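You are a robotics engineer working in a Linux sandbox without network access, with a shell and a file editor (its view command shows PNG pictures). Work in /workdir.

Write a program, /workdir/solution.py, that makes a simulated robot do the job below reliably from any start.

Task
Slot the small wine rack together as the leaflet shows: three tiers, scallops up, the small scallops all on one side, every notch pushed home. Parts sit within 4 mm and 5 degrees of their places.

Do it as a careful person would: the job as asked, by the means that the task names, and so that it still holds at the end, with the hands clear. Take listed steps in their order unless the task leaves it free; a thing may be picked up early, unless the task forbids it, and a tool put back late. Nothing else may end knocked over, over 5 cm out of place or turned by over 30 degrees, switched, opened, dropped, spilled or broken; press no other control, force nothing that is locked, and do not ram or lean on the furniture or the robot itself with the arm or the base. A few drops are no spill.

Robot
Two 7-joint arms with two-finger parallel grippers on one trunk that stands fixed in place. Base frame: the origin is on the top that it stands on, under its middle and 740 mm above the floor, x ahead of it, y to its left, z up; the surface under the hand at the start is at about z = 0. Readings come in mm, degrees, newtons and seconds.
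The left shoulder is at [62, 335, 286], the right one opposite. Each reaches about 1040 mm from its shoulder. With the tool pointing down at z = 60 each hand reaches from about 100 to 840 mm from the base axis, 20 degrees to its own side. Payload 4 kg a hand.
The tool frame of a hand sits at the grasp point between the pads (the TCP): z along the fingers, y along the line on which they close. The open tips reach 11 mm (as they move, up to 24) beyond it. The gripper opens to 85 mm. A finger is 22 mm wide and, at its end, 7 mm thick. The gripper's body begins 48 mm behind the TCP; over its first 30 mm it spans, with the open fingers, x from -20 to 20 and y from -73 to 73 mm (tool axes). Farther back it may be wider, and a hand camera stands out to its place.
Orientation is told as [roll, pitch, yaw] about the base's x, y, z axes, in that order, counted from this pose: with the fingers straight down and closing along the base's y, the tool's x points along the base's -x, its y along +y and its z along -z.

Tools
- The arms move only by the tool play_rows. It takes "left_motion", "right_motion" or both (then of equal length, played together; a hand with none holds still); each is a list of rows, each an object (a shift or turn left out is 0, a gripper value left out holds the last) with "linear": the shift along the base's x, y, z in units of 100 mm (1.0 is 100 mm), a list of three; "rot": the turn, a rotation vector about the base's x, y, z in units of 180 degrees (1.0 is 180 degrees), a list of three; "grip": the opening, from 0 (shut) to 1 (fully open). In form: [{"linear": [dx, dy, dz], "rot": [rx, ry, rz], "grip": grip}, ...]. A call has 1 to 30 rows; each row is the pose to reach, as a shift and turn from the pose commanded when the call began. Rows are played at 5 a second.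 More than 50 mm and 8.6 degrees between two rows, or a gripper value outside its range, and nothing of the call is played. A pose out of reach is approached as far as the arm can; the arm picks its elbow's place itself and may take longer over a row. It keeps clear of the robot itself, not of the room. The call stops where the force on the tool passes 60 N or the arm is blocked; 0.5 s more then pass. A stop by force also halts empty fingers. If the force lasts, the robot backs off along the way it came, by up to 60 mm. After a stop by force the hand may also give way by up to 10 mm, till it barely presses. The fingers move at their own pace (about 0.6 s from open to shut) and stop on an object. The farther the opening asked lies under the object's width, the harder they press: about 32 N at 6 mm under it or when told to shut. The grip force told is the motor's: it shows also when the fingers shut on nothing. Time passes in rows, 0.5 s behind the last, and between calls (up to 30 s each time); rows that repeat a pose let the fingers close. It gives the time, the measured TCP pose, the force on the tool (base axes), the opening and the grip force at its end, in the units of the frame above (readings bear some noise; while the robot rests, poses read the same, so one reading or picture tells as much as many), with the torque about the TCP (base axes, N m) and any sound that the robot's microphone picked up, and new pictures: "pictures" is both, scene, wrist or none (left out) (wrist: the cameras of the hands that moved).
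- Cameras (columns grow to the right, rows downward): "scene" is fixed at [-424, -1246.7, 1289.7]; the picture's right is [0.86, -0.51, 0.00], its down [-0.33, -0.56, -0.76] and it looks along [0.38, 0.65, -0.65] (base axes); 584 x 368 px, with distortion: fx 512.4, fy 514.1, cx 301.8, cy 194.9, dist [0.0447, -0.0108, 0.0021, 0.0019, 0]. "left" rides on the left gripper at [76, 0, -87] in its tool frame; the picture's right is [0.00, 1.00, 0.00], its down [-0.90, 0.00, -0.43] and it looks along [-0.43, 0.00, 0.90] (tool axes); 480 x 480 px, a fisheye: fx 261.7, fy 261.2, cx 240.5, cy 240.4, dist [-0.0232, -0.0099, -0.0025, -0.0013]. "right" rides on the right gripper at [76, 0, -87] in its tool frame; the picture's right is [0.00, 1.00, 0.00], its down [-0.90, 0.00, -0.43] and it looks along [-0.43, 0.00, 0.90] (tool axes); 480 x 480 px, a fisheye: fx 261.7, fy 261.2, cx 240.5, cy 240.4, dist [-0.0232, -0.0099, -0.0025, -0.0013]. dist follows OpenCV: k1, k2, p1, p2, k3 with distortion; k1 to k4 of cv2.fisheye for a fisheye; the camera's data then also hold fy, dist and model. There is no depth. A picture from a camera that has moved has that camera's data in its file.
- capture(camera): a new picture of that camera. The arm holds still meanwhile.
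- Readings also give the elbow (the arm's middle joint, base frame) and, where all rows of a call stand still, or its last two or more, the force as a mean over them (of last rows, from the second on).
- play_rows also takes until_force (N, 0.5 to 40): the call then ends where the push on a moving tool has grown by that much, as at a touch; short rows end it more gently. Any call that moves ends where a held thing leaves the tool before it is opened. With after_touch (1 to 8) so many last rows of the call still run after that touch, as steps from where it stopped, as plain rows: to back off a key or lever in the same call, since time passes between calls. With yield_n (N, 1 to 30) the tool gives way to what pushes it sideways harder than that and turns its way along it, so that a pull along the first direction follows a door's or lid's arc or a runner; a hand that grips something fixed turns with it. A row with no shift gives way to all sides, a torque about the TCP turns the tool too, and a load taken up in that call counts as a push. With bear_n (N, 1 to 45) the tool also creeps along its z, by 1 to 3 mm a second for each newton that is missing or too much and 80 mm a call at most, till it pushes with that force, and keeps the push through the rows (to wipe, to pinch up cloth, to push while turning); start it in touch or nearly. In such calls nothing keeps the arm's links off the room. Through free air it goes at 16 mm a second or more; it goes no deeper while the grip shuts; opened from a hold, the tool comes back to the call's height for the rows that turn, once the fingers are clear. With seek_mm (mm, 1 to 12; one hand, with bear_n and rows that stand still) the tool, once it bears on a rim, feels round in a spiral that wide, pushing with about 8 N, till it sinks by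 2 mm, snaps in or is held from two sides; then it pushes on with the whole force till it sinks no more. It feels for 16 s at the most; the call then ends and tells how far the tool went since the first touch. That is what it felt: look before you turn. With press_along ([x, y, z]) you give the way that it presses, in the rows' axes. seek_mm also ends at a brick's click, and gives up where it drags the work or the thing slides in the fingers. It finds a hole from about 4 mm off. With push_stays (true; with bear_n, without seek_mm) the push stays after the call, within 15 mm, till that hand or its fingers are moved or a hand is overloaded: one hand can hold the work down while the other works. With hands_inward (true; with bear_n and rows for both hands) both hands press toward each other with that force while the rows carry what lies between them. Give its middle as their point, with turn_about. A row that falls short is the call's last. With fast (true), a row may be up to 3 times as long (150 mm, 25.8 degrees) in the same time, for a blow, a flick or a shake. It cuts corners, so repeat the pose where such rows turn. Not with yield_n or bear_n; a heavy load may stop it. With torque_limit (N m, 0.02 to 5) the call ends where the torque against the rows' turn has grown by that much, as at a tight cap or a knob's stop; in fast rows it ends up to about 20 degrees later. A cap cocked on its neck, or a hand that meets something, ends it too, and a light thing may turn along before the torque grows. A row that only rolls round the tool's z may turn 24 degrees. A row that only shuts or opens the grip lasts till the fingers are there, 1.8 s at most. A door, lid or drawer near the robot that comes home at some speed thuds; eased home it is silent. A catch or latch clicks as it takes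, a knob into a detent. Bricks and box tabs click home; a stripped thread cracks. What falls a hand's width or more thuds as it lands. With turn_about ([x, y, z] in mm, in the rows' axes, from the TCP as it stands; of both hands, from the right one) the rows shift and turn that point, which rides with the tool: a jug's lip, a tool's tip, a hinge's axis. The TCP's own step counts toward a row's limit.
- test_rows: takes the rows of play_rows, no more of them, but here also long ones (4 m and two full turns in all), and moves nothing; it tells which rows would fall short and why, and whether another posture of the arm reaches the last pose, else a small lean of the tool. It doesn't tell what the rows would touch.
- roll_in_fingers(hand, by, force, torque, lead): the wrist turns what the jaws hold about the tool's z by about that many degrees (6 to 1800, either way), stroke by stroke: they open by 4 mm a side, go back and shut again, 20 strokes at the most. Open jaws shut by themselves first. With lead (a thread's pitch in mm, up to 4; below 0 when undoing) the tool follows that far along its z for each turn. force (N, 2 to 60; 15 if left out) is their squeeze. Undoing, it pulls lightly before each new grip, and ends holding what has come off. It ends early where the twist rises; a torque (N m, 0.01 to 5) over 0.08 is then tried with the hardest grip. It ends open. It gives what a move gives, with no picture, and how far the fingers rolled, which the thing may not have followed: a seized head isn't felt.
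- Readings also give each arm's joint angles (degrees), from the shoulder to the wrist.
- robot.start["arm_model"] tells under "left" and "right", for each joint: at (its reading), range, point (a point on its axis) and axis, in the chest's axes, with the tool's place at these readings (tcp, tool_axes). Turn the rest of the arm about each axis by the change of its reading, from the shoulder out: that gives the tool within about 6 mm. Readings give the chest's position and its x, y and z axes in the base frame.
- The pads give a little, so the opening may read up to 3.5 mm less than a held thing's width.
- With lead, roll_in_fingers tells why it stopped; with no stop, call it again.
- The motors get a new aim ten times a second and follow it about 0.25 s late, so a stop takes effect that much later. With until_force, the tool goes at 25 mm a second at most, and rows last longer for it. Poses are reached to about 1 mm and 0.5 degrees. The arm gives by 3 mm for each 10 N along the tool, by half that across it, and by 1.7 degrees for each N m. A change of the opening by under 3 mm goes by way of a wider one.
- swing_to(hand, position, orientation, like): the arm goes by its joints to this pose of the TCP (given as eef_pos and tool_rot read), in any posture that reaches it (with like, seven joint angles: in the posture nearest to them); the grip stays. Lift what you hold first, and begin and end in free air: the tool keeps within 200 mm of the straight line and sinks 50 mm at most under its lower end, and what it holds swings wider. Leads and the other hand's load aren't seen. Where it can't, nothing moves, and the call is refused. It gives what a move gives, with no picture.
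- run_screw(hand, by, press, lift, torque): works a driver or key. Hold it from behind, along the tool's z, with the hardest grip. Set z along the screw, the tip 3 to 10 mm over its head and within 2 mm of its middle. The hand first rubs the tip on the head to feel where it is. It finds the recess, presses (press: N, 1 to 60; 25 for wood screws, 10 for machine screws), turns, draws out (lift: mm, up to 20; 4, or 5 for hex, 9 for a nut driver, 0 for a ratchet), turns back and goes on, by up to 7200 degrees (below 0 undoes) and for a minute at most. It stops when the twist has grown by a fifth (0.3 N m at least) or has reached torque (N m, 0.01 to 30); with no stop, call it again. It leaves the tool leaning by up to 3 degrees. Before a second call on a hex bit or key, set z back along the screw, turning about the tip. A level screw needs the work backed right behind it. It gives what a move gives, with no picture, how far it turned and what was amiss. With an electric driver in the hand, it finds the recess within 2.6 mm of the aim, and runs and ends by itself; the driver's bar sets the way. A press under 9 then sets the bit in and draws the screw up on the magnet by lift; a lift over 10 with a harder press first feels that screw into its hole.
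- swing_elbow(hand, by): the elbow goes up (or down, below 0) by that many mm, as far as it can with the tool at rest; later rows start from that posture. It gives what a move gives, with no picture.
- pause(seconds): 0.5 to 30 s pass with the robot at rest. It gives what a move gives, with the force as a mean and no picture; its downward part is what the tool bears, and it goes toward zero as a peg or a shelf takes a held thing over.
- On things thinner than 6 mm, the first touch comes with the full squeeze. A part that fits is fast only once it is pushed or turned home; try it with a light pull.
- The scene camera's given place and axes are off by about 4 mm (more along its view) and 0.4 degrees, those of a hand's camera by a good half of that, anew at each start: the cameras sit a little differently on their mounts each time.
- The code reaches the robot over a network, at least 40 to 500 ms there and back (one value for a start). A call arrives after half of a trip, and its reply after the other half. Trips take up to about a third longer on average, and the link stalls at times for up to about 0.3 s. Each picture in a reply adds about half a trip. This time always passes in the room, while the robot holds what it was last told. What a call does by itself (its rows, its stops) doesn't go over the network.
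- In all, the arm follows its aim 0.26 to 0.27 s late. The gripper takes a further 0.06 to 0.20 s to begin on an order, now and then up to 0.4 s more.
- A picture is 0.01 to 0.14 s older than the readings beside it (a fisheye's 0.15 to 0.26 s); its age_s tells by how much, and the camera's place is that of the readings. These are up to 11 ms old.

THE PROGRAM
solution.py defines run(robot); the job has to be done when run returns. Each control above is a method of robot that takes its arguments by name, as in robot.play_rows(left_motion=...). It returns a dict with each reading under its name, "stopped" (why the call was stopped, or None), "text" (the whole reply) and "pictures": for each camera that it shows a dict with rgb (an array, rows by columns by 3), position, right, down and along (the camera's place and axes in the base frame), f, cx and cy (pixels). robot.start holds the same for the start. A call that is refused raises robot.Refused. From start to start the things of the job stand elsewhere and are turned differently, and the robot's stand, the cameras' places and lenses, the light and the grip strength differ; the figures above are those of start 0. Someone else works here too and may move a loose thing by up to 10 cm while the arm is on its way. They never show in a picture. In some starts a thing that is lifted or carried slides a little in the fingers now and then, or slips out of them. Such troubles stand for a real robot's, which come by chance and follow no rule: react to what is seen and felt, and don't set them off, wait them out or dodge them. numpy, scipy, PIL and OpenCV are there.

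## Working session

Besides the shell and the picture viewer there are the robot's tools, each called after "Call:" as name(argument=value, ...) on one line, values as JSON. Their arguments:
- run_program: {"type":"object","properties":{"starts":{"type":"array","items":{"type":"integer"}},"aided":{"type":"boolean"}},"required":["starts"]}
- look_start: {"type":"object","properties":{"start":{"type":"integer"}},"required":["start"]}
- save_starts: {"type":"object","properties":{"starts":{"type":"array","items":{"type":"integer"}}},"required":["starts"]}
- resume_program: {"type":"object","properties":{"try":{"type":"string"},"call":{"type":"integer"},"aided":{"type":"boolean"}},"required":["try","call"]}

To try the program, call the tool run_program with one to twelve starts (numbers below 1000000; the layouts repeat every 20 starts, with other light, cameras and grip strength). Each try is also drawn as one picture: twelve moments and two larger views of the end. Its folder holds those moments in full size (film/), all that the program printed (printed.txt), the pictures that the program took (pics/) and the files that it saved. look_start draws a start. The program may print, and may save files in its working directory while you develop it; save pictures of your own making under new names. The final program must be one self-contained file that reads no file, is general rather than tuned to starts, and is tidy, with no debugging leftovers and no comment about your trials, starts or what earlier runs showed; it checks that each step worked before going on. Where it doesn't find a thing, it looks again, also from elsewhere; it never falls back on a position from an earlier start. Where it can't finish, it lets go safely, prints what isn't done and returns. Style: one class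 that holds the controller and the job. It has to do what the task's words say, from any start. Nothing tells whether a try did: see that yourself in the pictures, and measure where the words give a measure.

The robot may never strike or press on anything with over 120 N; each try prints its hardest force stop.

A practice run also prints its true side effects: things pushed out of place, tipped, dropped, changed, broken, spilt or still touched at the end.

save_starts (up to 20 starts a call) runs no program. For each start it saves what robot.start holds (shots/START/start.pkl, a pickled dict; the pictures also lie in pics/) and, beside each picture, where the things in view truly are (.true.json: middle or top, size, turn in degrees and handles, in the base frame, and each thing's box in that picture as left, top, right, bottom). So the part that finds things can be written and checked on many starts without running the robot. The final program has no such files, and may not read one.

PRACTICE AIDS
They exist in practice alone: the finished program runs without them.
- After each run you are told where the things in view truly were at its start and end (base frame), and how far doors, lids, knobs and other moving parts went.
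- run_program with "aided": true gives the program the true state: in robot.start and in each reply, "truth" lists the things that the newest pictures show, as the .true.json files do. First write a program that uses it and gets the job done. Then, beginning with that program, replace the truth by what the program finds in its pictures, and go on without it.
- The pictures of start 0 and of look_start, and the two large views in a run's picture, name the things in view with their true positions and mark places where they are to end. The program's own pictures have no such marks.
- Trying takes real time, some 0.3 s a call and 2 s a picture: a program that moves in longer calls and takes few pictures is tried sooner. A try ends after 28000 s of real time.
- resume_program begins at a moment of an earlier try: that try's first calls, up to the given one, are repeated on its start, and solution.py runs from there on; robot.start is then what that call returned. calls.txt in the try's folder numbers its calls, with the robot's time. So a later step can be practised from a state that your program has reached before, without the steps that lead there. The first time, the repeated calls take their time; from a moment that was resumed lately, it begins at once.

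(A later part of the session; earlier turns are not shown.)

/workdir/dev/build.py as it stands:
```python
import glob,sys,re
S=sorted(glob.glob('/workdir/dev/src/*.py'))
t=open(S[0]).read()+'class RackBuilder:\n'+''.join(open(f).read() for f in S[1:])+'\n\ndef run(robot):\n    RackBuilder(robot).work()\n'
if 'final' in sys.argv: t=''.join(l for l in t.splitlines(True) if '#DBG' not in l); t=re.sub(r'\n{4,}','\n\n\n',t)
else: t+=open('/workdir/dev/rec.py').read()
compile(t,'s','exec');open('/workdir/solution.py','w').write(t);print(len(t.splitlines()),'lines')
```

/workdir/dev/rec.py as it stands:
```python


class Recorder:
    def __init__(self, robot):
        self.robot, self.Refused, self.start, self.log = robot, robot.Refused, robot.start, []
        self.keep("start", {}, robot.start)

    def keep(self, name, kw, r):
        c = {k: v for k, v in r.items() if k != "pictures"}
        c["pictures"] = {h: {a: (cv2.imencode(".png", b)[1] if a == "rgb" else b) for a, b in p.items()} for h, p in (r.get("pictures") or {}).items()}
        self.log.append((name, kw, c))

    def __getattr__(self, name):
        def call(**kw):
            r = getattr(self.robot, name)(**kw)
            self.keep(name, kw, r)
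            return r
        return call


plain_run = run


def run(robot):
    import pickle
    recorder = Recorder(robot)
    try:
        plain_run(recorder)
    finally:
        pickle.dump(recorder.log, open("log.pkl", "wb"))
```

```bash
cd /workdir/dev && cat src/00_head.py src/05_init.py src/10_motion.py src/15_room.py
```

```text
"""Slot the small wine rack together with two arms, guided by the hand cameras and by touch."""
from collections import Counter
from contextlib import suppress
from types import SimpleNamespace as Record

import cv2
import numpy as np
from scipy.linalg import block_diag
from scipy.ndimage import gaussian_filter, maximum_filter
from scipy.spatial.transform import Rotation

HANDS = ("left", "right")

# Boards, in mm.  A board's own frame: x along it, y across it, z up from the middle of its lower edge.
THICK = 18.0
NOTCH_WIDTH, NOTCH_DEPTH, NOTCH_INSET, LEAD_IN, CORNER = 19.4, 11.0, 24.0, 0.7, 5.0
EAR, SCALLOP_AT = NOTCH_INSET - NOTCH_WIDTH / 2, 48.0
BOARDS = {  # length, height, notched below, scallop (half width, depth)
    "foot": (205.0, 33.6, False, None),
    "side": (205.0, 101.6, True, None),
    "neck": (272.0, 43.6, True, (16.7, 14.0)),
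    "bottle": (272.0, 43.6, True, (35.8, 20.0)),
}
STOCK = ["side"] * 4 + ["neck"] * 3 + ["bottle"] * 3 + ["foot"] * 2
TIERS = [("foot", "foot"), ("neck", "bottle"), ("side", "side"), ("neck", "bottle"), ("side", "side"), ("neck", "bottle")]
LEVELS = [0.0, 12.0, 34.0, 114.0, 136.0, 216.0]
OVERLAP = 2 * NOTCH_DEPTH

# How far a fit may take a board from its expected pose: shifts (mm) and turns (degrees) in its own frame.
STANDING_GIVE = np.array([9.0, 9.0, 0.01, 0.001, 0.001, 5.0])
LYING_GIVE = np.array([9.0, 0.01, 9.0, 0.001, 5.0, 0.001])
FALLEN_GIVE = np.array([9.0, 9.0, 9.0, 15.0, 5.0, 5.0])
RACK_GIVE = np.array([1.0, 1.0, 0.01, 0.2, 0.001, 0.5])
FIRM_GIVE = np.array([2.0, 0.05, 0.1, 0.05, 0.05, 0.05])
HELD_GIVE = np.array([4.0, 0.3, 4.0, 0.2, 4.0, 0.2])
PERCHED_GIVE = np.array([4.0, 4.0, 4.0, 2.0, 2.0, 2.0])
# The same for a camera on its mount, with the blur of its edges (pixels): at first, and from one fit to the next.
MOUNT_GIVE = np.array([2.0, 2.0, 2.0, 0.25, 0.25, 0.25, 0.3])
MOUNT_WANDER = np.array([0.2, 0.2, 0.2, 0.02, 0.02, 0.02, 0.08])

# The table, and the leaflet that leans on it.  Drawings: from and to across the sheet, from and to up its slope.
TABLE_WIDTH, TABLE_BACK, TABLE_FRONT, GRID = 1200.0, -70.0, 700.0, 3.0
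SHEET_WIDTH, SHEET_HEIGHT, SHEET_LEAN, SHEET_DEPTH = 420.0, 297.0, 27.0, 193.0
DRAWINGS = [(70, 133, 25, 88), (-145, -55, 18, 28), (-145, -55, 73, 83), (-65, -55, 18, 83), (-145, -135, 18, 83),
            (120, 182, 110, 160), (22, 72, 110, 160), (-76, -28, 110, 160)]

# Hands.
SHOULDERS = {"left": np.array([60.0, 330.0, 286.0]), "right": np.array([60.0, -330.0, 286.0])}
UPPER_ARM, FOREARM, WRIST_TO_TCP, FULL_OPENING = 421.0, 314.5, 309.5, 85.0
FINGER_WIDTH, ELBOW_RADIUS, WALL_GAP = 22.0, 67.0, 30.0
ROW_SHIFT, ROW_TURN, ELBOW_DRIFT = 46.0, 8.0, 20.0
TOOL_DOWN = np.diag([-1.0, 1.0, -1.0])
LENS_AT = np.array([75.85, 0.0, -87.0])
LENS_AXES = np.array([[0.0, -0.9026, -0.4305], [1.0, 0.0, 0.0], [0.0, -0.4305, 0.9026]])
SURVEY_HEIGHT, SURVEY_STEP, TRAVEL_HEIGHT = 300.0, 118.0, 140.0
HEADROOM, SLIDE_ROOM, APPROACH, SLANT = 24.0, 24.0, 36.0, 42.0
TOUCH, PUSH, GIVE_PER_NEWTON = 6.0, 12.0, 0.3
SWEEPS = [  # stations: x, step along the table, z, yaw
    [(280, 1, 300, -90)] + [(255, step, 300, -180) for step in range(5)] + [(255, 3.5, 180, -180)],
    [(380, step, 340, -180) for step in (3.5, 2.5, 1.5, 0.5)] + [(300, step, 340, -90) for step in (1.5, 3)]]
NUDGES = [(0, 0, 0), (0, 0, 0), (0, 1, 0), (0, -1, 0), (1, 0, 0), (-1, 0, 0), (0, 0, 0.5), (0, 0, -0.5)]
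MOST_MOVES, TALL, BLIND_COST = 40, 2000.0, 20.0
DETOURS = [(bulge, timing) for bulge in ((0, 0), (40, 0), (0, -60), (40, -60), (90, 0), (90, -120), (-40, 0))
           for timing in (0.0, 0.5, -0.5)]
HAND_SECTIONS = [  # in the tool frame: z from and to, x from and to, half width from and to
    (24, 18, -11, 11, 21, 26), (18, -11, -11, 11, 26, 27), (-11, -20, -17, 17, 28, 47), (-20, -70, -23, 23, 47, 69),
    (-70, -80, -23, 23, 69, 69), (-72, -135, -58, 46, 46, 46), (-76, -135, 46, 100, 17, 17),
    (-135, -170, -50, 80, 49, 49), (-170, -260, -50, 50, 50, 50), (-260, -360, -62, 62, 62, 62)]


def debug(*a): print(*a, file=open('debug.txt', 'a'))  #DBG
def frame(axes=np.eye(3), origin=(0.0, 0.0, 0.0)):
    pose = np.eye(4)
    pose[:3, :3], pose[:3, 3] = axes, origin
    return pose


def turn(axis, degrees):
    return Rotation.from_euler(axis, degrees, degrees=True).as_matrix()


def upright(x, y, yaw, z=0.0):
    return frame(turn("z", yaw), (x, y, z))


def tool_pose(x, y, z, yaw, tilt=0.0):
    """The tool pointing down, then tilted about the line on which its fingers close."""
    return frame(turn("z", yaw) @ TOOL_DOWN @ turn("y", -tilt), (x, y, z))


def twist(values):
    """The pose for a shift (mm) and a rotation vector (degrees)."""
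    return frame(Rotation.from_rotvec(values[3:], degrees=True).as_matrix(), values[:3])


def untwist(pose):
    return np.r_[pose[:3, 3], Rotation.from_matrix(pose[:3, :3]).as_rotvec(degrees=True)]


def inverse(pose):
    return frame(pose[:3, :3].T, -pose[:3, :3].T @ pose[:3, 3])


def apply(pose, points):
    return np.asarray(points, float) @ pose[:3, :3].T + pose[:3, 3]


def yaw_of(pose):
    return np.degrees(np.arctan2(pose[1, 0], pose[0, 0]))


def wrap(angle, period=360.0):
    return (angle + period / 2) % period - period / 2


def raised(pose, by):
    return frame(pose[:3, :3], pose[:3, 3] + (0, 0, by))


def both_ways(pose):
    """A board's pose, and the same with its ends exchanged."""
    return pose, pose @ frame(turn("z", 180))


def lean_of(pose):
    """The angle between the pose's z axis and the plumb line."""
    return np.degrees(np.arccos(min(abs(pose[2, 2]), 1.0)))


def standing(pose):
    return pose[2, 2] > 0.9999 and abs(pose[2, 3]) < 1


def fallen(pose):
    return pose[2, 2] < 0.95


def by_ear(hold):
    """Whether the fingers close along the board, and not on its faces."""
    return abs(hold[0, 1]) > 0.5


def plain(hold):
    """Whether the fingers come over the board's top and close on its faces."""
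    return not by_ear(hold) and hold[2, 2] < 0


def levelled(pose, lift=0.0):
    """The tool at the same place and heading, but pointing straight down."""
    return tool_pose(*pose[:3, 3] + (0, 0, lift), np.degrees(np.arctan2(-pose[0, 1], pose[1, 1])))


def corners(xs, ys, zs):
    return np.stack(np.meshgrid(xs, ys, zs, indexing="ij"), axis=-1).reshape(-1, 3).astype(float)


    """The controller for both arms, and the job."""

    def __init__(self, robot):
        self.robot, self.state = robot, dict(robot.start, pictures=dict(robot.start["pictures"]))
        self.shapes = {kind: self.make_shape(kind) for kind in BOARDS}
        self.holds = {kind: self.make_holds(kind) for kind in BOARDS}
        self.ear_holds = {kind: self.make_ear_holds(kind) for kind in BOARDS}
        self.hand_points, self.slots = self.make_hand(), self.make_slots()
        self.aim = {hand: self.tool(hand) for hand in HANDS}
        self.mount = {hand: np.eye(4) for hand in HANDS}
        self.fringe = {hand: -0.4 for hand in HANDS}
        self.mount_trust = np.diag(np.tile(MOUNT_GIVE, 2) ** -2.0)
        self.parts, self.leaflet, self.site, self.table_left = [], None, None, TALL
        self.in_doubt, self.just_surveyed, self.failed_grips = False, False, []

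    # ------------------------------------------------------------------ readings and plain moves

    def tool(self, hand):
        return frame(turn("xyz", self.state[hand + "_tool_rot"]) @ TOOL_DOWN, self.state[hand + "_eef_pos"])

    def opening(self, hand):
        return float(self.state[hand + "_grip_width"])

    def joints(self, hand):
        return np.array(self.state[hand + "_joint angles"], float)

    def play(self, paths, opening=None, rest=0, pictures=False, **options):
        """Play a list of tool poses for each hand named, then rest; tell why it stopped, if it did."""
        count = max(len(path) for path in paths.values()) + rest
        paths = {hand: list(path) + [path[-1]] * (count - len(path)) for hand, path in paths.items()}
        done, stopped = 0, None
        while done < count and not stopped:
            size = min(30, count - done)
            for path in paths.values():
                turns = [np.linalg.norm(untwist(inverse(a) @ b)[3:])
                         for a, b in zip(path[done:done + size], path[done + 1:done + size])]
                size = min(size, 1 + int((np.cumsum(turns) < 150).sum()))
            if "left" in paths:
                if not self.safe_rows(paths["left"][done:done + 1]):
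                    self.tuck_elbow()
                size = max(self.safe_rows(paths["left"][done:done + size]), 1)
            for hand, path in paths.items():
                options[hand + "_motion"] = [self.row(hand, pose, opening) for pose in path[done:done + size]]
                self.aim[hand] = path[done + size - 1]
            done += size
            if pictures and done == count:
                options["pictures"] = "wrist"
            self.state = self.robot.play_rows(**options)
            stopped = self.state["stopped"]
            if stopped and "until_force" not in options: debug('  STOP', self.state['time'], stopped)  #DBG
        lag = max(np.linalg.norm((self.tool(hand) - self.aim[hand])[:3, 3]) for hand in paths)
        if lag > 2.5 and not stopped and "bear_n" not in options:
            self.state = self.robot.pause(seconds=0.5)
        for hand in paths:
            self.track_aim(hand, touching="bear_n" in options or bool(stopped and "until_force" in options))
        return stopped

    def row(self, hand, pose, opening):
        spin = Rotation.from_matrix(pose[:3, :3] @ self.aim[hand][:3, :3].T).as_rotvec(degrees=True)
        row = {"linear": ((pose - self.aim[hand])[:3, 3] / 100).tolist(), "rot": (spin / 180).tolist()}
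        if opening is not None:
            row["grip"] = float(opening / FULL_OPENING)
        return row

    def track_aim(self, hand, touching):
        """Rows count from the commanded pose, which no reading tells: keep an estimate of it."""
        if touching:
            depth = GIVE_PER_NEWTON * max(self.state[hand + "_ft_force"][2], 0)
            self.aim[hand] = raised(self.aim[hand], (self.tool(hand) - self.aim[hand])[2, 3] - depth)
        error = untwist(inverse(self.aim[hand]) @ self.tool(hand))
        if touching:
            error[2] = 0
        astray = np.linalg.norm(error[:3]) > 4 or np.linalg.norm(error[3:]) > 2
        if astray: debug('  ASTRAY', self.state['time'], hand, error, self.state[hand + '_joint angles'])  #DBG
        self.aim[hand] = self.aim[hand] @ twist(error * (1.0 if astray else 0.0 if touching else 0.25))

    @staticmethod
    def paced(poses, step=ROW_SHIFT):
        """Rows along a list of nearby poses, starting and ending gently."""
        moves = np.array([untwist(inverse(a) @ b) for a, b in zip(poses, poses[1:])])
        cost = np.maximum(np.linalg.norm(moves[:, :3], axis=1) / step, np.linalg.norm(moves[:, 3:], axis=1) / ROW_TURN)
        marks = np.r_[0, np.cumsum(cost + 1e-9)]
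        speeds = [1.0]
        while sum(speeds) < marks[-1] or (len(speeds) == 1 and marks[-1] > 0.3):
            count = len(speeds) + 1
            speeds = [min(1.0, 0.5 * (i + 1), 0.2 + 0.4 * (count - 1 - i)) for i in range(count)]
        rows = []
        for mark in np.cumsum(speeds) / sum(speeds) * marks[-1]:
            i = min(np.searchsorted(marks, mark) - 1, len(moves) - 1)
            rows.append(poses[i] @ twist(moves[i] * (mark - marks[i]) / (marks[i + 1] - marks[i])))
        return rows

    def move(self, hand, goal, step=30.0, **options):
        """A short straight move."""
        return self.play({hand: self.paced([self.aim[hand], goal], step)}, **options)

    def travel(self, goals, floor=0.0, **options):
        """Take the hands to their goals over whatever is in the way; tell whether they got there."""
        paths = {}
        for hand, goal in goals.items():
            across = self.route(hand, goal, floor)
            paths[hand] = (self.paced([self.aim[hand], across[0]], 36.0) + self.paced(across)
                           + self.paced([across[-1], goal], 36.0))
        stopped = self.play(paths, rest=1, **options)
        return not stopped and all(np.linalg.norm((self.tool(hand) - goal)[:3, 3]) < 8 for hand, goal in goals.items())

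    def retire(self, hand):
        if np.abs(untwist(inverse(self.rest_pose(hand)) @ self.tool(hand))).max() > 5:
            self.travel({hand: self.rest_pose(hand)}, floor=TRAVEL_HEIGHT)

    def ready_arm(self, hand, stops):
        """If the arm wouldn't be at ease on its way through these poses, change its posture first, at rest."""
        stops = stops + [self.rest_pose(hand)]
        if self.cramp(hand, self.joints(hand), stops) < 1:
            return
        self.retire(hand)
        postures = [self.joints(hand)] + [self.posture(hand, self.tool(hand), third) for third in (0, 15, -15, 30, -30, 45)]
        best = np.argmin([self.cramp(hand, angles, stops) + 0.03 * i for i, angles in enumerate(postures)])
        debug('  UNWIND', self.state['time'], hand, self.joints(hand), postures[best], round(self.cramp(hand, postures[best], stops), 2))  #DBG
        if best:
            self.swing(hand, postures[best])

    def swing(self, hand, angles):
        """Change the arm's posture, with the tool where it is."""
        with suppress(self.robot.Refused):
            self.state = self.robot.swing_to(hand=hand, position=self.state[hand + "_eef_pos"],
                                             orientation=self.state[hand + "_tool_rot"], like=angles.tolist())
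            self.aim[hand] = self.tool(hand)
        debug('  UNWOUND', self.state['time'], hand, self.joints(hand), self.state['stopped'])  #DBG

    def safe_rows(self, path):
        """How many of these rows the left arm may play unwatched: it picks its elbow's place itself, near a wall."""
        angles, doubt = self.joints("left"), 0.0
        for count, (last, pose) in enumerate(zip([self.aim["left"]] + path, path)):
            step, angles = untwist(inverse(last) @ pose), self.toward("left", angles, pose)
            doubt += ELBOW_DRIFT * max(np.linalg.norm(step[:3]) / ROW_SHIFT, np.linalg.norm(step[3:]) / ROW_TURN)
            if doubt > 0.5 and self.elbow_room("left", angles) < 12 + doubt:
                return count
        return len(path)

    def tuck_elbow(self):
        """Swing the left elbow a little away from the wall."""
        angles = self.joints("left")
        tool, _, slopes = self.linkage("left", angles)
        spare = np.linalg.svd(slopes)[2][-1]
        postures = [self.toward("left", angles + degrees * spare, tool) for degrees in (-25, 25)]
        r0 = self.elbow_room("left", angles)  #DBG
        self.swing("left", max(postures, key=lambda posture: self.elbow_room("left", posture)))
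        debug('  TUCK', self.state['time'], round(r0), '->', round(self.elbow_room("left", self.joints("left"))), angles, untwist(inverse(tool) @ self.linkage('left', self.joints('left'))[0]))  #DBG

    def settle(self, hand, goal):
        """The joints move in small steps: try for the step nearest to the goal; tell whether nothing was in the way."""
        for _ in range(4):
            if self.move(hand, goal, 8.0, rest=1, until_force=TOUCH):
                return False
            error = np.abs(untwist(inverse(goal) @ self.tool(hand)))
            if error[0] < 0.6 and error[1] + 2 * error[5] < 0.9:
                break
        return True

    def set_fingers(self, hand, opening, **options):
        self.play({hand: [self.aim[hand]]}, opening=opening, rest=1, **options)

    def look(self, hand):
        """The picture that came with the last move, or else a new one."""
        pictures = self.state.get("pictures") or {}
        picture = pictures.pop(hand, None) or self.robot.capture(camera=hand)["pictures"][hand]
        return self.make_view(hand, picture)

    # ------------------------------------------------------------------ reach

    @staticmethod
    def wrist_from_shoulder(hand, pose):
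        return pose[:3, 3] - WRIST_TO_TCP * pose[:3, 2] - SHOULDERS[hand]

    def winding(self, hand, pose):
        """The wrist's bearing from the shoulder, and how far its last joint is wound (it can go from 0 to 360)."""
        offset = self.wrist_from_shoulder(hand, pose)
        bearing = np.degrees(np.arctan2(offset[1], offset[0]))
        return bearing, (bearing - np.degrees(np.arctan2(-pose[0, 1], pose[1, 1]))) % 360

    def strain(self, hand, pose):
        """A cost that grows near the limits of the arm, taken with its elbow up; infinite beyond them."""
        wrist = self.wrist_from_shoulder(hand, pose)
        distance, radius = np.linalg.norm(wrist), np.hypot(*wrist[:2])
        if not 250 < distance < 715 or radius < 150 or wrist[0] < 20 or pose[2, 2] > -0.3:
            return np.inf
        outward = np.r_[wrist[:2] / radius, 0]
        slope = np.arctan2(wrist[2], radius) - np.arccos(
            (FOREARM ** 2 + distance ** 2 - UPPER_ARM ** 2) / (2 * FOREARM * distance))
        forearm = np.cos(slope) * outward + (0, 0, np.sin(slope))
        hinge = np.cross(forearm, pose[:3, 2])
        wound = np.degrees(np.arctan2(hinge @ pose[:3, 0], hinge @ pose[:3, 1])) % 360
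        slack = 180 - max(abs(wound - 180), abs(self.winding(hand, pose)[1] - 180))
        if np.cross(outward, hinge)[2] < 0.12 or slack < 32 or forearm @ pose[:3, 2] < -0.3:
            return np.inf
        return max(275 - distance, distance - 670, 0) / 20 + max(55 - slack, 0) / 15

    def linkage(self, hand, angles):
        """At these joint angles: the tool's pose, the elbow's place, and how each joint moves the tool."""
        model = self.robot.start["arm_model"][hand]
        chain, points, axes = frame(origin=self.robot.start["chest position"]), [], []
        for point, axis, change in zip(np.array(model["point"]), np.array(model["axis"]), angles - model["at"]):
            points.append(apply(chain, point))
            axes.append(chain[:3, :3] @ axis)
            spin = cv2.Rodrigues(axis * np.radians(change))[0]
            chain = chain @ frame(spin, point - spin @ point)
        tool = chain @ frame(np.transpose(model["tool_axes"]), model["tcp"])
        slopes = np.c_[np.radians(np.cross(axes, tool[:3, 3] - points)) @ tool[:3, :3], axes @ tool[:3, :3]]
        return tool, points[3], slopes.T

    def toward(self, hand, angles, pose, free=1.0):
        """The joints after the least change that takes the tool to a nearby pose: the way the arm itself moves."""
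        tool, _, slopes = self.linkage(hand, angles)
        return angles + np.linalg.pinv(slopes * free, 1e-4) @ untwist(inverse(tool) @ pose)

    def posture(self, hand, pose, third):
        """The joint angles for a pose of the tool pointing down, with the elbow up and the third joint as given."""
        bearing, winding = self.winding(hand, pose)
        side = 1 if hand == "left" else -1
        angles = np.array([-side * bearing, 15, 0, 90, 0, 75, side * (winding - 180)])
        for angle in np.r_[0, 0, 0, np.linspace(0, third, 5), third]:
            angles[2] = angle
            angles = self.toward(hand, angles, pose, np.arange(7) != 2)
        return angles

    def elbow_room(self, hand, angles):
        """The gap between the elbow and the wall on the left, at these joint angles."""
        return self.table_left + WALL_GAP - ELBOW_RADIUS - self.linkage(hand, angles)[1][1]

    def cramp(self, hand, angles, stops):
        """How badly the arm would fare from these angles on through these poses: under 1 is at ease.

        Its first and third joints wind up against each other, which swings the elbow out, maybe to the wall."""
        worst = 0.0
        for stop in stops:
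            start = self.linkage(hand, angles)[0]
            for pose in self.crossing(hand, start, angles[6], stop)[::2] + [stop]:
                angles = self.toward(hand, angles, pose)
                room = self.elbow_room(hand, angles)
                worst = max(worst, *(np.abs(angles[[2, 4, 5, 6]]) - (0, 60, 90, 130)) / (60, 60, 22, 35), (100 - room) / 60)
        return worst

    # ------------------------------------------------------------------ clearance

    @staticmethod
    def make_hand():
        """Points on the outside of the fingers, the gripper, its camera and the wrist, in the tool frame."""
        rings = []
        for z_from, z_to, back, front, narrow, wide in HAND_SECTIONS:
            spacing = 12 if z_from > -130 else 24
            for z, half in np.linspace((z_from, narrow), (z_to, wide), 2 + (z_from - z_to) // spacing):
                xs, ys = np.linspace(back, front, 2 + (front - back) // 13), np.linspace(-half, half, 2 + int(half / 7))
                rings += [corners(xs, (-half, half), (z,)), corners((back, front), ys, (z,))]
        return np.vstack(rings)

    @staticmethod
    def column(pose, low, high, radius=0.0):
        """An obstacle that stands on the table and holds this box: middle, direction, half sizes, rounding, top."""
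        level = upright(0, 0, yaw_of(pose))
        points = apply(inverse(level) @ pose, corners(*zip(low, high)))
        low, high = points.min(axis=0), points.max(axis=0)
        return np.r_[apply(level, (low + high) / 2)[:2], level[:2, 0], (high - low)[:2] / 2, radius, high[2]]

    def part_column(self, kind, pose):
        return self.column(pose, self.shapes[kind].low, self.shapes[kind].high)

    def fixtures(self):
        """The walls beside and beyond the table, the robot's own posts and the leaflet, as columns."""
        origin = np.eye(4)
        columns = [self.column(origin, (-900, self.table_left + WALL_GAP - 5, 0), (1900, 2000, TALL)),
                   self.column(origin, (0, 0, 0), (0, 0, TALL), 45), self.column(origin, (0, -20, 0), (73, 20, 122), 5)]
        columns += [self.column(frame(origin=at), (0, 0, 0), (0, 0, TALL), 52) for at in SHOULDERS.values()]
        if self.leaflet is not None:
            columns.append(self.column(origin, (self.table_front() + 20, -2000, 0), (1900, 2000, TALL)))
            lean, half = np.radians(SHEET_LEAN), SHEET_WIDTH / 2
            for slope in np.arange(0, SHEET_HEIGHT, 33):
                columns.append(self.column(self.leaflet, (slope * np.sin(lean), -half, 0),
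                                           (SHEET_DEPTH, half, (slope + 33) * np.cos(lean)), 6))
        return columns

    def table_front(self):
        """The table reaches at least as far as the leaflet that stands on it."""
        return self.leaflet[0, 3] + SHEET_DEPTH

    def rest_pose(self, hand):
        return tool_pose(430, min(self.table_left - 150, 540) if hand == "left" else -500, 330, -180)

    def resting_hand(self, hand):
        """The column that the other hand fills while this one works."""
        return self.column(self.rest_pose(HANDS[hand == "left"]), (-10, 0, 0), (40, 0, -TALL), 75)

    @staticmethod
    def gaps(points, columns):
        """From each column (first axis) to each point: the level distance, and the height over its top."""
        x, y, cos, sin, half_length, half_width, radius, top = np.reshape(columns, (-1, 8)).T[..., None]
        along = np.abs((points[:, 0] - x) * cos + (points[:, 1] - y) * sin) - half_length
        across = np.abs((points[:, 1] - y) * cos - (points[:, 0] - x) * sin) - half_width
        level = np.hypot(np.maximum(along, 0), np.maximum(across, 0)) + np.minimum(np.maximum(along, across), 0)
        return level - radius, points[:, 2] - top

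    def clearance(self, points, columns):
        """The least distance from the points to each column."""
        columns, middle = np.array(columns), points.mean(axis=0)
        result = self.gaps(middle[None], columns)[0][:, 0] - np.linalg.norm((points - middle)[:, :2], axis=1).max()
        near = result < 40
        result[near] = np.maximum(*self.gaps(points, columns[near])).min(axis=1)
        return result

    # ------------------------------------------------------------------ routes

    def crossing(self, hand, start, last_joint, goal, bulge=(0, 0), timing=0.0):
        """Tool poses from the start to the goal, with the wrist wound the way it can go.

        The line bulges by so many mm along x and y; timing shifts the turn toward its start or its end."""
        (bearing, winding), (end_bearing, end_winding) = self.winding(hand, start), self.winding(hand, goal)
        wound = 180 + last_joint * (1 if hand == "left" else -1)
        yaws = np.array([bearing - wound - wrap(winding - wound), end_bearing - end_winding])
        leans = [turn("z", -yaw) @ pose[:3, :3] for yaw, pose in zip(yaws, (start, goal))]
        lean = Rotation.from_matrix(leans[0].T @ leans[1]).as_rotvec()
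        span = np.linalg.norm((goal - start)[:2, 3]) + 2 * np.linalg.norm(bulge)
        poses = []
        for share in np.linspace(0, 1, 3 + int(max(span / 20, abs(yaws[1] - yaws[0]) / 6))):
            turned = np.clip((share - max(timing, 0)) / (1 - abs(timing)), 0, 1)
            axes = turn("z", yaws @ (1 - turned, turned)) @ leans[0] @ Rotation.from_rotvec(lean * turned).as_matrix()
            place = (start + share * (goal - start))[:3, 3] + np.r_[bulge, 0] * np.sin(np.pi * share)
            poses.append(frame(axes, place))
        return poses

    def route(self, hand, goal, floor):
        """The lowest crossing to the goal that keeps the hand clear of everything, and its load even if it slides."""
        body, sag = self.hand_points, np.zeros(len(self.hand_points))
        for part in [part for part in self.parts if part.held == hand]:
            shape = self.shapes[part.kind]
            body = np.vstack([body, apply(part.pose, shape.hull)])
            sag = np.r_[sag, np.full(len(shape.hull), SLIDE_ROOM if plain(part.hold) else shape.height)]
        columns = np.array(self.fixtures() + [self.part_column(p.kind, p.pose) for p in self.parts if not p.held])
        tall = columns[:, -1] >= TALL
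        margins = np.minimum(*(self.clearance(apply(end, body), columns[tall]) for end in (self.aim[hand], goal)))
        best = None
        for bulge, timing in DETOURS:
            poses = self.crossing(hand, self.aim[hand], self.joints(hand)[6], goal, bulge, timing)
            needed = []
            for pose in poses:
                points = apply(pose, body)
                level, over = self.gaps(points, columns[~tall])
                room = (over - sag)[level < 18].min(initial=points[:, 2].min())
                needed.append(max(floor, pose[2, 3] + HEADROOM - room))
            needed = np.array(needed)
            needed[[0, -1]] = np.maximum(needed[[0, -1]], (self.aim[hand][2, 3], goal[2, 3]))
            needed = np.minimum(np.maximum.accumulate(needed), np.maximum.accumulate(needed[::-1])[::-1])
            apart = np.abs(np.subtract.outer(*[np.arange(len(poses))] * 2))
            heights = (needed - 18 * np.maximum(apart - 1, 0)).max(axis=1)
            fault = 0.0
            for index, (pose, height) in enumerate(zip(poses, heights)):
                pose[2, 3] = height
                wrist = self.wrist_from_shoulder(hand, pose)
                radius, least = np.hypot(*wrist[:2]), np.sqrt(max(255.0 ** 2 - wrist[2] ** 2, 150.0 ** 2))
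                if radius < least and 0 < index < len(poses) - 1:
                    pose[:2, 3] += wrist[:2] * (least / radius - 1)
                shortfall = np.minimum(margins, 25) - 2 - self.clearance(apply(pose, body), columns[tall])
                fault = max(fault, shortfall.max(), np.linalg.norm(wrist) - 725,
                            abs(self.winding(hand, pose)[1] - 180) - 165 if 0.2 < index / len(poses) and timing else 0)
            if best is None or fault < best[0]:
                best = fault, poses
            if fault <= 0:
                break
        self.route_fault = best[0], bulge, timing  #DBG
        if best[0] > 0: debug('  ROUTE fault', self.route_fault)  #DBG
        return best[1]
```

```bash
cd /workdir/dev && python build.py && cp ../solution.py new.py && cat src/40_plan.py
```

```text
1769 lines

    # ------------------------------------------------------------------ planning

    @staticmethod
    def make_slots():
        """The twelve places in the rack, in the leaflet's order, in a frame with x along the rails."""
        slots = []
        for tier, (kinds, level) in enumerate(zip(TIERS, LEVELS)):
            for kind, side in zip(kinds, (1, -1)):
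                out = side * (BOARDS["side" if tier % 2 else "neck"][0] / 2 - NOTCH_INSET)
                pose = upright(0, out, 0, level) if tier % 2 else upright(out, 0, 90, level)
                slots.append(Record(kind=kind, tier=tier, local=pose, part=None))
        return slots

    def loose(self):
        return [part for part in self.parts if not part.held and part.slot is None]

    def make_holds(self, kind):
        """Ways to grip a standing board from above, best first: (cost, the tool's pose in the board's frame)."""
        shape, holds = self.shapes[kind], []
        for offset in (0, 22, -22, 44, -44):
            top = np.flatnonzero(shape.raster[:, int((shape.length / 2 + offset) * 4)]).max() / 4
            for z in {max(top + rise, 29.0) for rise in (-10, 0, 6)}:
                for tilt in (0, 15, -15, 30, -30):
                    cost = (tilt / 15) ** 2 + (offset / 22) ** 2 + (z - top + 10) / 10
                    holds.append((cost, tool_pose(offset, 0, z + abs(tilt) / 15, -180, tilt)))
        return sorted(holds, key=lambda hold: hold[0])

    def make_ear_holds(self, kind):
        """Ways to grip a board by an ear, with one finger in the notch and one on the end: for want of better.

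        The tool leans outward from the board's face, so that it needn't lie level once the board is turned upright.
        A side swings far in such a grip: unless the camera looks at its face, the hold is a blind one."""
        length, height, notched_below, _ = BOARDS[kind]
        holds = []
        for end, edge, lean in corners((-1, 1), (1, -1) if notched_below else (1,), (10, 20, 30, 40, 60, 85)):
            cos, sin = np.cos(np.radians(lean)), np.sin(np.radians(lean))
            back = np.array([0, cos, edge * sin])
            tip = np.array([end * (length - EAR) / 2, min(2 - THICK / 2 + FINGER_WIDTH / 2 * sin, THICK * cos),
                            height / 2 + edge * (height / 2 - NOTCH_DEPTH + 0.5 + FINGER_WIDTH / 2 * cos)])
            for closing in np.array([(1.0, 0, 0), (-1.0, 0, 0)]):
                axes = np.c_[np.cross(back, closing), closing, -back]
                cost = BLIND_COST if kind == "side" and axes[2, 0] * edge > 0 else 12
                holds.append((cost + min(abs(lean - 30) / 15, 1.5), frame(axes, tip + self.finger_tip(EAR) * back)))
        return holds

    def holds_for(self, part, targets):
        """The holds that suit the way a board is turned; odd ones serve only to park it, blind ones to lay it down."""
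        holds = [] if fallen(part.pose) else list(self.holds[part.kind])
        if all(slot is None for *_, slot in targets):
            laying = all(fallen(pose) for _, pose, _ in targets)
            holds += [(cost, hold) for cost, hold in self.ear_holds[part.kind] if laying or cost < BLIND_COST]
            if part.pose[2, 2] < -0.95:
                flip = self.flip(part.kind)
                holds += [(14 + cost, flip @ hold) for cost, hold in self.holds[part.kind] if lean_of(hold) < 1]
        return sorted(holds, key=lambda hold: hold[0])

    def burden(self, part):
        """The boards that seem to rest on this one."""
        column, hull = self.part_column(part.kind, part.pose), apply(part.pose, self.shapes[part.kind].hull)
        others = [(other, apply(other.pose, self.shapes[other.kind].hull)) for other in self.loose()]
        return [other for other, points in others if not standing(other.pose)
                and points[:, 2].mean() > hull[:, 2].mean() and self.gaps(points, column)[0].min() < 0]

    def surroundings(self, hand, part):
        """All that a hand has to keep clear of while it deals with this part; the loose parts come first."""
        loose = [other for other in self.loose() if other is not part]
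        seated = [other for other in self.parts if other.slot is not None and other is not part]
        columns = [self.part_column(other.kind, other.pose) for other in loose + seated]
        return Record(loose=loose, seated=slice(len(loose), len(columns)),
                      columns=np.array(columns + self.fixtures() + [self.resting_hand(hand)]))

    def rate(self, hand, pose, hold, around, load=None):
        """The cost of having the hand on a board at this pose, and the loose parts that would have to go first.

        With a load, that kind of board is brought there, and needs room too."""
        tool = pose @ hold
        cost, slanted = max(self.strain(hand, tool), self.strain(hand, raised(tool, 75))), lean_of(tool) > SLANT
        if slanted and cost < np.inf:
            cost += self.strain(hand, levelled(tool, 75))
        if cost == np.inf:
            return cost, []
        ways = [tool, levelled(tool)] if slanted and load else [tool]
        if not plain(hold):
            ways.append(tool @ frame(origin=(0, 0, -APPROACH)))
        points = np.vstack([apply(way, self.hand_points) for way in ways])
        if points[:, 2].min() < 1:
            return np.inf, []
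        room = self.clearance(points, around.columns) - 8 * slanted
        if load:
            room_for_board = self.clearance(apply(pose, self.shapes[load].hull), around.columns) - 6
            room_for_board[around.seated] = TALL
            room = np.minimum(room - 2, room_for_board)
        if room[len(around.loose):].min() < 2.5:
            return np.inf, []
        blockers = [part for part, gap in zip(around.loose, room) if gap < 2.5]
        return cost + 20 * len(blockers) + 0.35 * max(10 - room[room >= 2.5].min(), 0), blockers

    def best_move(self, part, targets, limit=np.inf):
        """The cheapest way to bring a part to one of these targets (cost, pose, slot), if any is under the limit."""
        best, burden, holds = None, self.burden(part), self.holds_for(part, targets)
        for hand in HANDS:
            around = self.surroundings(hand, part)
            for hold_cost, hold in holds:
                if hold_cost >= limit:
                    break
                for source in both_ways(part.pose):
                    pick_cost, in_the_way = self.rate(hand, source, hold, around)
                    pick_cost += 20 * len(burden)
                    pick_cost += 3 * sum(used == hand and np.abs(untwist(inverse(grip) @ source @ hold)).max() < 4
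                                         for used, grip in self.failed_grips) ** 2
                    for target_cost, pose, slot in targets:
                        if hold_cost + pick_cost + target_cost >= limit:
                            continue
                        for target in both_ways(pose):
                            winding = self.winding(hand, source @ hold), self.winding(hand, target @ hold)
                            turning = abs(np.subtract(*winding[0]) - np.subtract(*winding[1]))
                            cost = hold_cost + pick_cost + target_cost + turning / 150
                            if cost < limit:
                                place_cost, blockers = self.rate(hand, target, hold, around, part.kind)
                                if cost + place_cost < limit:
                                    limit = cost + place_cost
                                    best = Record(cost=limit, hand=hand, part=part, hold=hold, source=source,
                                                  target=target, slot=slot, blockers=burden + in_the_way + blockers)
        return best

    def slot_targets(self, part, slots):
        """The slots that suit a part: near parts are taken first, and go to the far side first."""
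        near = np.linalg.norm((part.pose - self.site)[:2, 3]) / 60
        return [(near - np.linalg.norm((part.pose - self.site @ slot.local)[:2, 3]) / 300, self.site @ slot.local, slot)
                for slot in slots if slot.kind == part.kind]

    def site_column(self):
        half = np.array([BOARDS["neck"][0], BOARDS["side"][0], 0]) / 2
        return self.column(self.site, -half, half)

    @staticmethod
    def spread_over(places, points):
        """Level points, once for each place (x, y, yaw)."""
        turned = (points[:, 0] + 1j * points[:, 1]) * np.exp(1j * np.radians(places[:, 2:]))
        return np.stack(np.broadcast_arrays(turned.real + places[:, :1], turned.imag + places[:, 1:2], points[:, 2]), -1)

    def choose_site(self):
        """Where to build: within reach of the hands that fetch the parts, with the fewest parts in the way."""
        places = corners(np.arange(240, 400, 10), np.arange(-240, 280, 10), np.arange(-75, 91, 15))
        costs = np.abs(places[:, 1] - np.clip(self.table_left - TABLE_WIDTH / 2, -60, 60)) / 150
        costs += np.abs(places[:, 0] - 310) / 80 + np.abs(np.sin(np.radians(2 * places[:, 2]))) / 2
        half = np.array([BOARDS["neck"][0], BOARDS["side"][0]]) / 2
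        turns = np.radians(places[:, 2])
        columns = np.c_[places[:, :2], np.cos(turns), np.sin(turns), np.tile([*half, 0, 0], (len(places), 1))]
        grips = np.array([slot.local[:3, 3] + (0, 0, self.shapes[slot.kind].height) for slot in self.slots])
        wrists = self.spread_over(places, grips) + (0, 0, WRIST_TO_TCP)
        serves = {hand: (np.linalg.norm(wrists - at, axis=2) > 265) & (np.linalg.norm(wrists + (0, 0, 75) - at, axis=2) < 700)
                  for hand, at in SHOULDERS.items()}
        costs[~(serves["left"] | serves["right"]).all(axis=1)] = np.inf
        for part in self.loose():
            suited = [slot.kind == part.kind for slot in self.slots]
            direct = sum(serves[hand][:, suited].mean(axis=1) for hand, at in SHOULDERS.items()
                         if 120 < np.linalg.norm(part.pose[:2, 3] - at[:2]) < 680)
            costs += 10 * (1 - np.minimum(direct, 1))
            if part.kind != "foot":
                gap = self.gaps(apply(part.pose, self.shapes[part.kind].hull[::4]), columns)[0]
                spare = gap.min(axis=1) - (35 if part.kind == "side" else 12)
                costs += np.where(spare < 0, 10, np.maximum(35 - spare, 0) / 12)
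        best = np.inf, None
        for index in np.argsort(costs):
            if costs[index] >= best[0]:
                break
            site, cost = upright(*places[index]), costs[index]
            around = Record(loose=[], seated=slice(0), columns=np.array(self.fixtures()))
            for slot in self.slots:
                if cost < best[0]:
                    cost += min(self.rate(hand, pose, self.holds[slot.kind][0][1], around, slot.kind)[0]
                                for hand in HANDS for pose in both_ways(site @ slot.local)) / 2
            if cost < best[0]:
                best = cost, site
        if best[1] is None:
            raise RuntimeError("there is no place for the rack")
        self.site = best[1]
        self.site_cost = best[0]  #DBG

    def free_spots(self, part, needed):
        """Places where a part could wait, clear of all things and of the needed columns, as targets with their costs.

        A standing part has to leave its place; a fallen one may be put on the rack's site for want of room."""
        places = corners(np.arange(160, self.table_front(), 20), self.table_left - np.arange(40, TABLE_WIDTH - 30, 20),
                         (0, 45, 90, 135))
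        points = self.spread_over(places, corners(np.linspace(-0.5, 0.5, 13) * BOARDS[part.kind][0], (0,), (0,)))

        def room(column):
            return self.gaps(points.reshape(-1, 3), column)[0].reshape(len(places), -1).min(axis=1)

        beyond_table = self.column(np.eye(4), (-900, -2000, 0), (1900, self.table_left - TABLE_WIDTH, 0))
        spares = [room(column) - 60 for column in self.fixtures() + [beyond_table]]
        spares += [room(column) - 30 for column in needed]
        for other in self.parts:
            if other is not part and not other.held:
                wanted = 80 if (other.kind == "side") != (part.kind == "side") else 50
                spares.append(room(self.part_column(other.kind, other.pose)) - wanted)
        spares.append(np.maximum(room(self.site_column()) - 100, -100 if standing(part.pose) else -17))
        spare, distance = np.min(spares, axis=0), np.linalg.norm(places[:, :2] - part.pose[:2, 3], axis=1)
        costs, usable = distance / 200 + np.maximum(-spare, 0) / 5, (spare > -18) & (distance >= 60 * standing(part.pose))
        return [(costs[index], upright(*places[index]), None) for index in np.argsort(costs) if usable[index]]

    def can_serve(self, hand, kind, pose):
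        """Whether this hand could take a board that stands here, or bring it here, if no other were in the way."""
        around = Record(loose=[], seated=slice(0), columns=np.array(self.fixtures()))
        return any(self.rate(hand, way, self.holds[kind][0][1], around)[0] < np.inf for way in both_ways(pose))

    def open_slots(self, kinds):
        """The empty slots for these kinds in the lowest tier that has any."""
        slots = [slot for slot in self.slots if slot.kind in kinds and slot.part is None]
        return [slot for slot in slots if slot.tier == slots[0].tier]

    def beds(self, part, spots):
        """Places to lay a fallen board flat, as targets; best are those from which it could be stood on a spot.

        One that stands upside down can also be tipped so far that it falls flat."""
        holds = [hold for cost, hold in self.ear_holds[part.kind] if cost < BLIND_COST and hold[1, 2] < -0.7]
        ways, grips, beds = [way for _, pose, _ in spots for way in both_ways(pose)], [], []
        for hand in HANDS:
            around = self.surroundings(hand, part)
            grips += [(hand, hold, around) for hold in holds
                      if any(self.rate(hand, way, hold, around, part.kind)[0] < 10 for way in ways)]
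        flat = apply(part.pose, self.shapes[part.kind].hull)[:, 2].max() < THICK + 1
        for cost, pose, _ in spots:
            for bed in (self.laid(part.kind, way) for way in both_ways(pose)):
                if any(self.rate(hand, bed, hold, around)[0] < 2 for hand, hold, around in grips):
                    beds.append((cost + 5, bed, None))
                elif not flat:
                    beds.append((cost + 12, bed, None))
        beds = sorted(beds, key=lambda bed: bed[0])[:120]
        if part.pose[2, 2] < -0.95:
            tipped = frame(turn("x", 50), (0, 0, 18)) @ self.flip(part.kind)
            beds += [(cost + 16, way @ tipped, None) for cost, pose, _ in spots for way in both_ways(pose)]
        return beds

    def parking_move(self, part, needed):
        """The best way to stand a part aside where it can be fetched from later.

        A fallen board that can't be stood up from where it is gets laid where it can."""
        spots, down = [], fallen(part.pose)
        hands = [hand for hand in HANDS
                 if any(self.can_serve(hand, part.kind, self.site @ slot.local) for slot in self.open_slots([part.kind]))]
        for cost, pose, _ in self.free_spots(part, needed):
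            if all(np.linalg.norm((pose - other)[:2, 3]) > (55 if down else 90) or (down and pose[:2, 0] @ other[:2, 0] < 0.9)
                   for _, other, _ in spots) and any(self.can_serve(hand, part.kind, pose) for hand in hands):
                spots.append((cost, pose, None))
                if len(spots) == 12 and not down:
                    break
        best = self.best_move(part, spots)
        if down and (best is None or best.blockers):
            best = self.best_move(part, self.beds(part, spots), best.cost if best else np.inf) or best
        return best

    def room_for(self, move):
        """The columns that the hand and its board fill at both ends of a move."""
        low, high = (-58, -69, -200), (100, 69, 24)
        return [self.part_column(move.part.kind, move.target)] + [
            self.column(pose @ move.hold, low, high) for pose in (move.source, move.target)]

    def clearing_move(self, parts, needed=()):
        """A move that takes aside the first of these parts that can go, or else one that is in their way."""
        queue = [(part, list(needed)) for part in parts]
        for part, needed in queue:
            aside = self.parking_move(part, needed)
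            if aside and not aside.blockers:
                return aside
            queue += [(other, needed + self.room_for(aside)) for other in (aside.blockers if aside else [])
                      if all(other is not queued for queued, _ in queue)]
        return None

    def walled_in(self, move):
        """A loose part that the hands could no longer take once this move is done."""
        column = self.part_column(move.part.kind, move.target)
        for part in self.loose():
            if part is not move.part and standing(part.pose) and self.gaps(part.pose[None, :3, 3], column)[0] < 150:
                costs = []
                for hand in HANDS:
                    around = self.surroundings(hand, part)
                    around.columns = np.vstack([around.columns, column])
                    costs += [self.rate(hand, way, hold, around)[0]
                              for _, hold in self.holds[part.kind][:9] for way in both_ways(part.pose)]
                if min(costs) == np.inf:
                    return part
        return None

    def next_move(self):
        """A fallen board onto its edge, the next one of the leaflet's order into its slot, or one out of the way."""
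        move = self.clearing_move(part for part in self.loose() if not standing(part.pose))
        if move:
            return move
        slots = self.open_slots(BOARDS)
        parts = [part for part in self.loose() if self.slot_targets(part, slots)]
        if not parts:
            raise RuntimeError(f"a {slots[0].kind} board can't be found")
        for part in sorted(parts, key=lambda part: np.linalg.norm((part.pose - self.site)[:2, 3])):
            move = self.best_move(part, self.slot_targets(part, slots), move.cost if move else np.inf) or move
        if move:
            waiting = move.blockers or [part for part in [self.walled_in(move)] if part]
            if not waiting:
                return move
        move = self.clearing_move(waiting + [move.part], self.room_for(move)) if move else self.clearing_move(parts)
        if move is None:
            raise RuntimeError("a board is out of reach or hemmed in")
        return move
```

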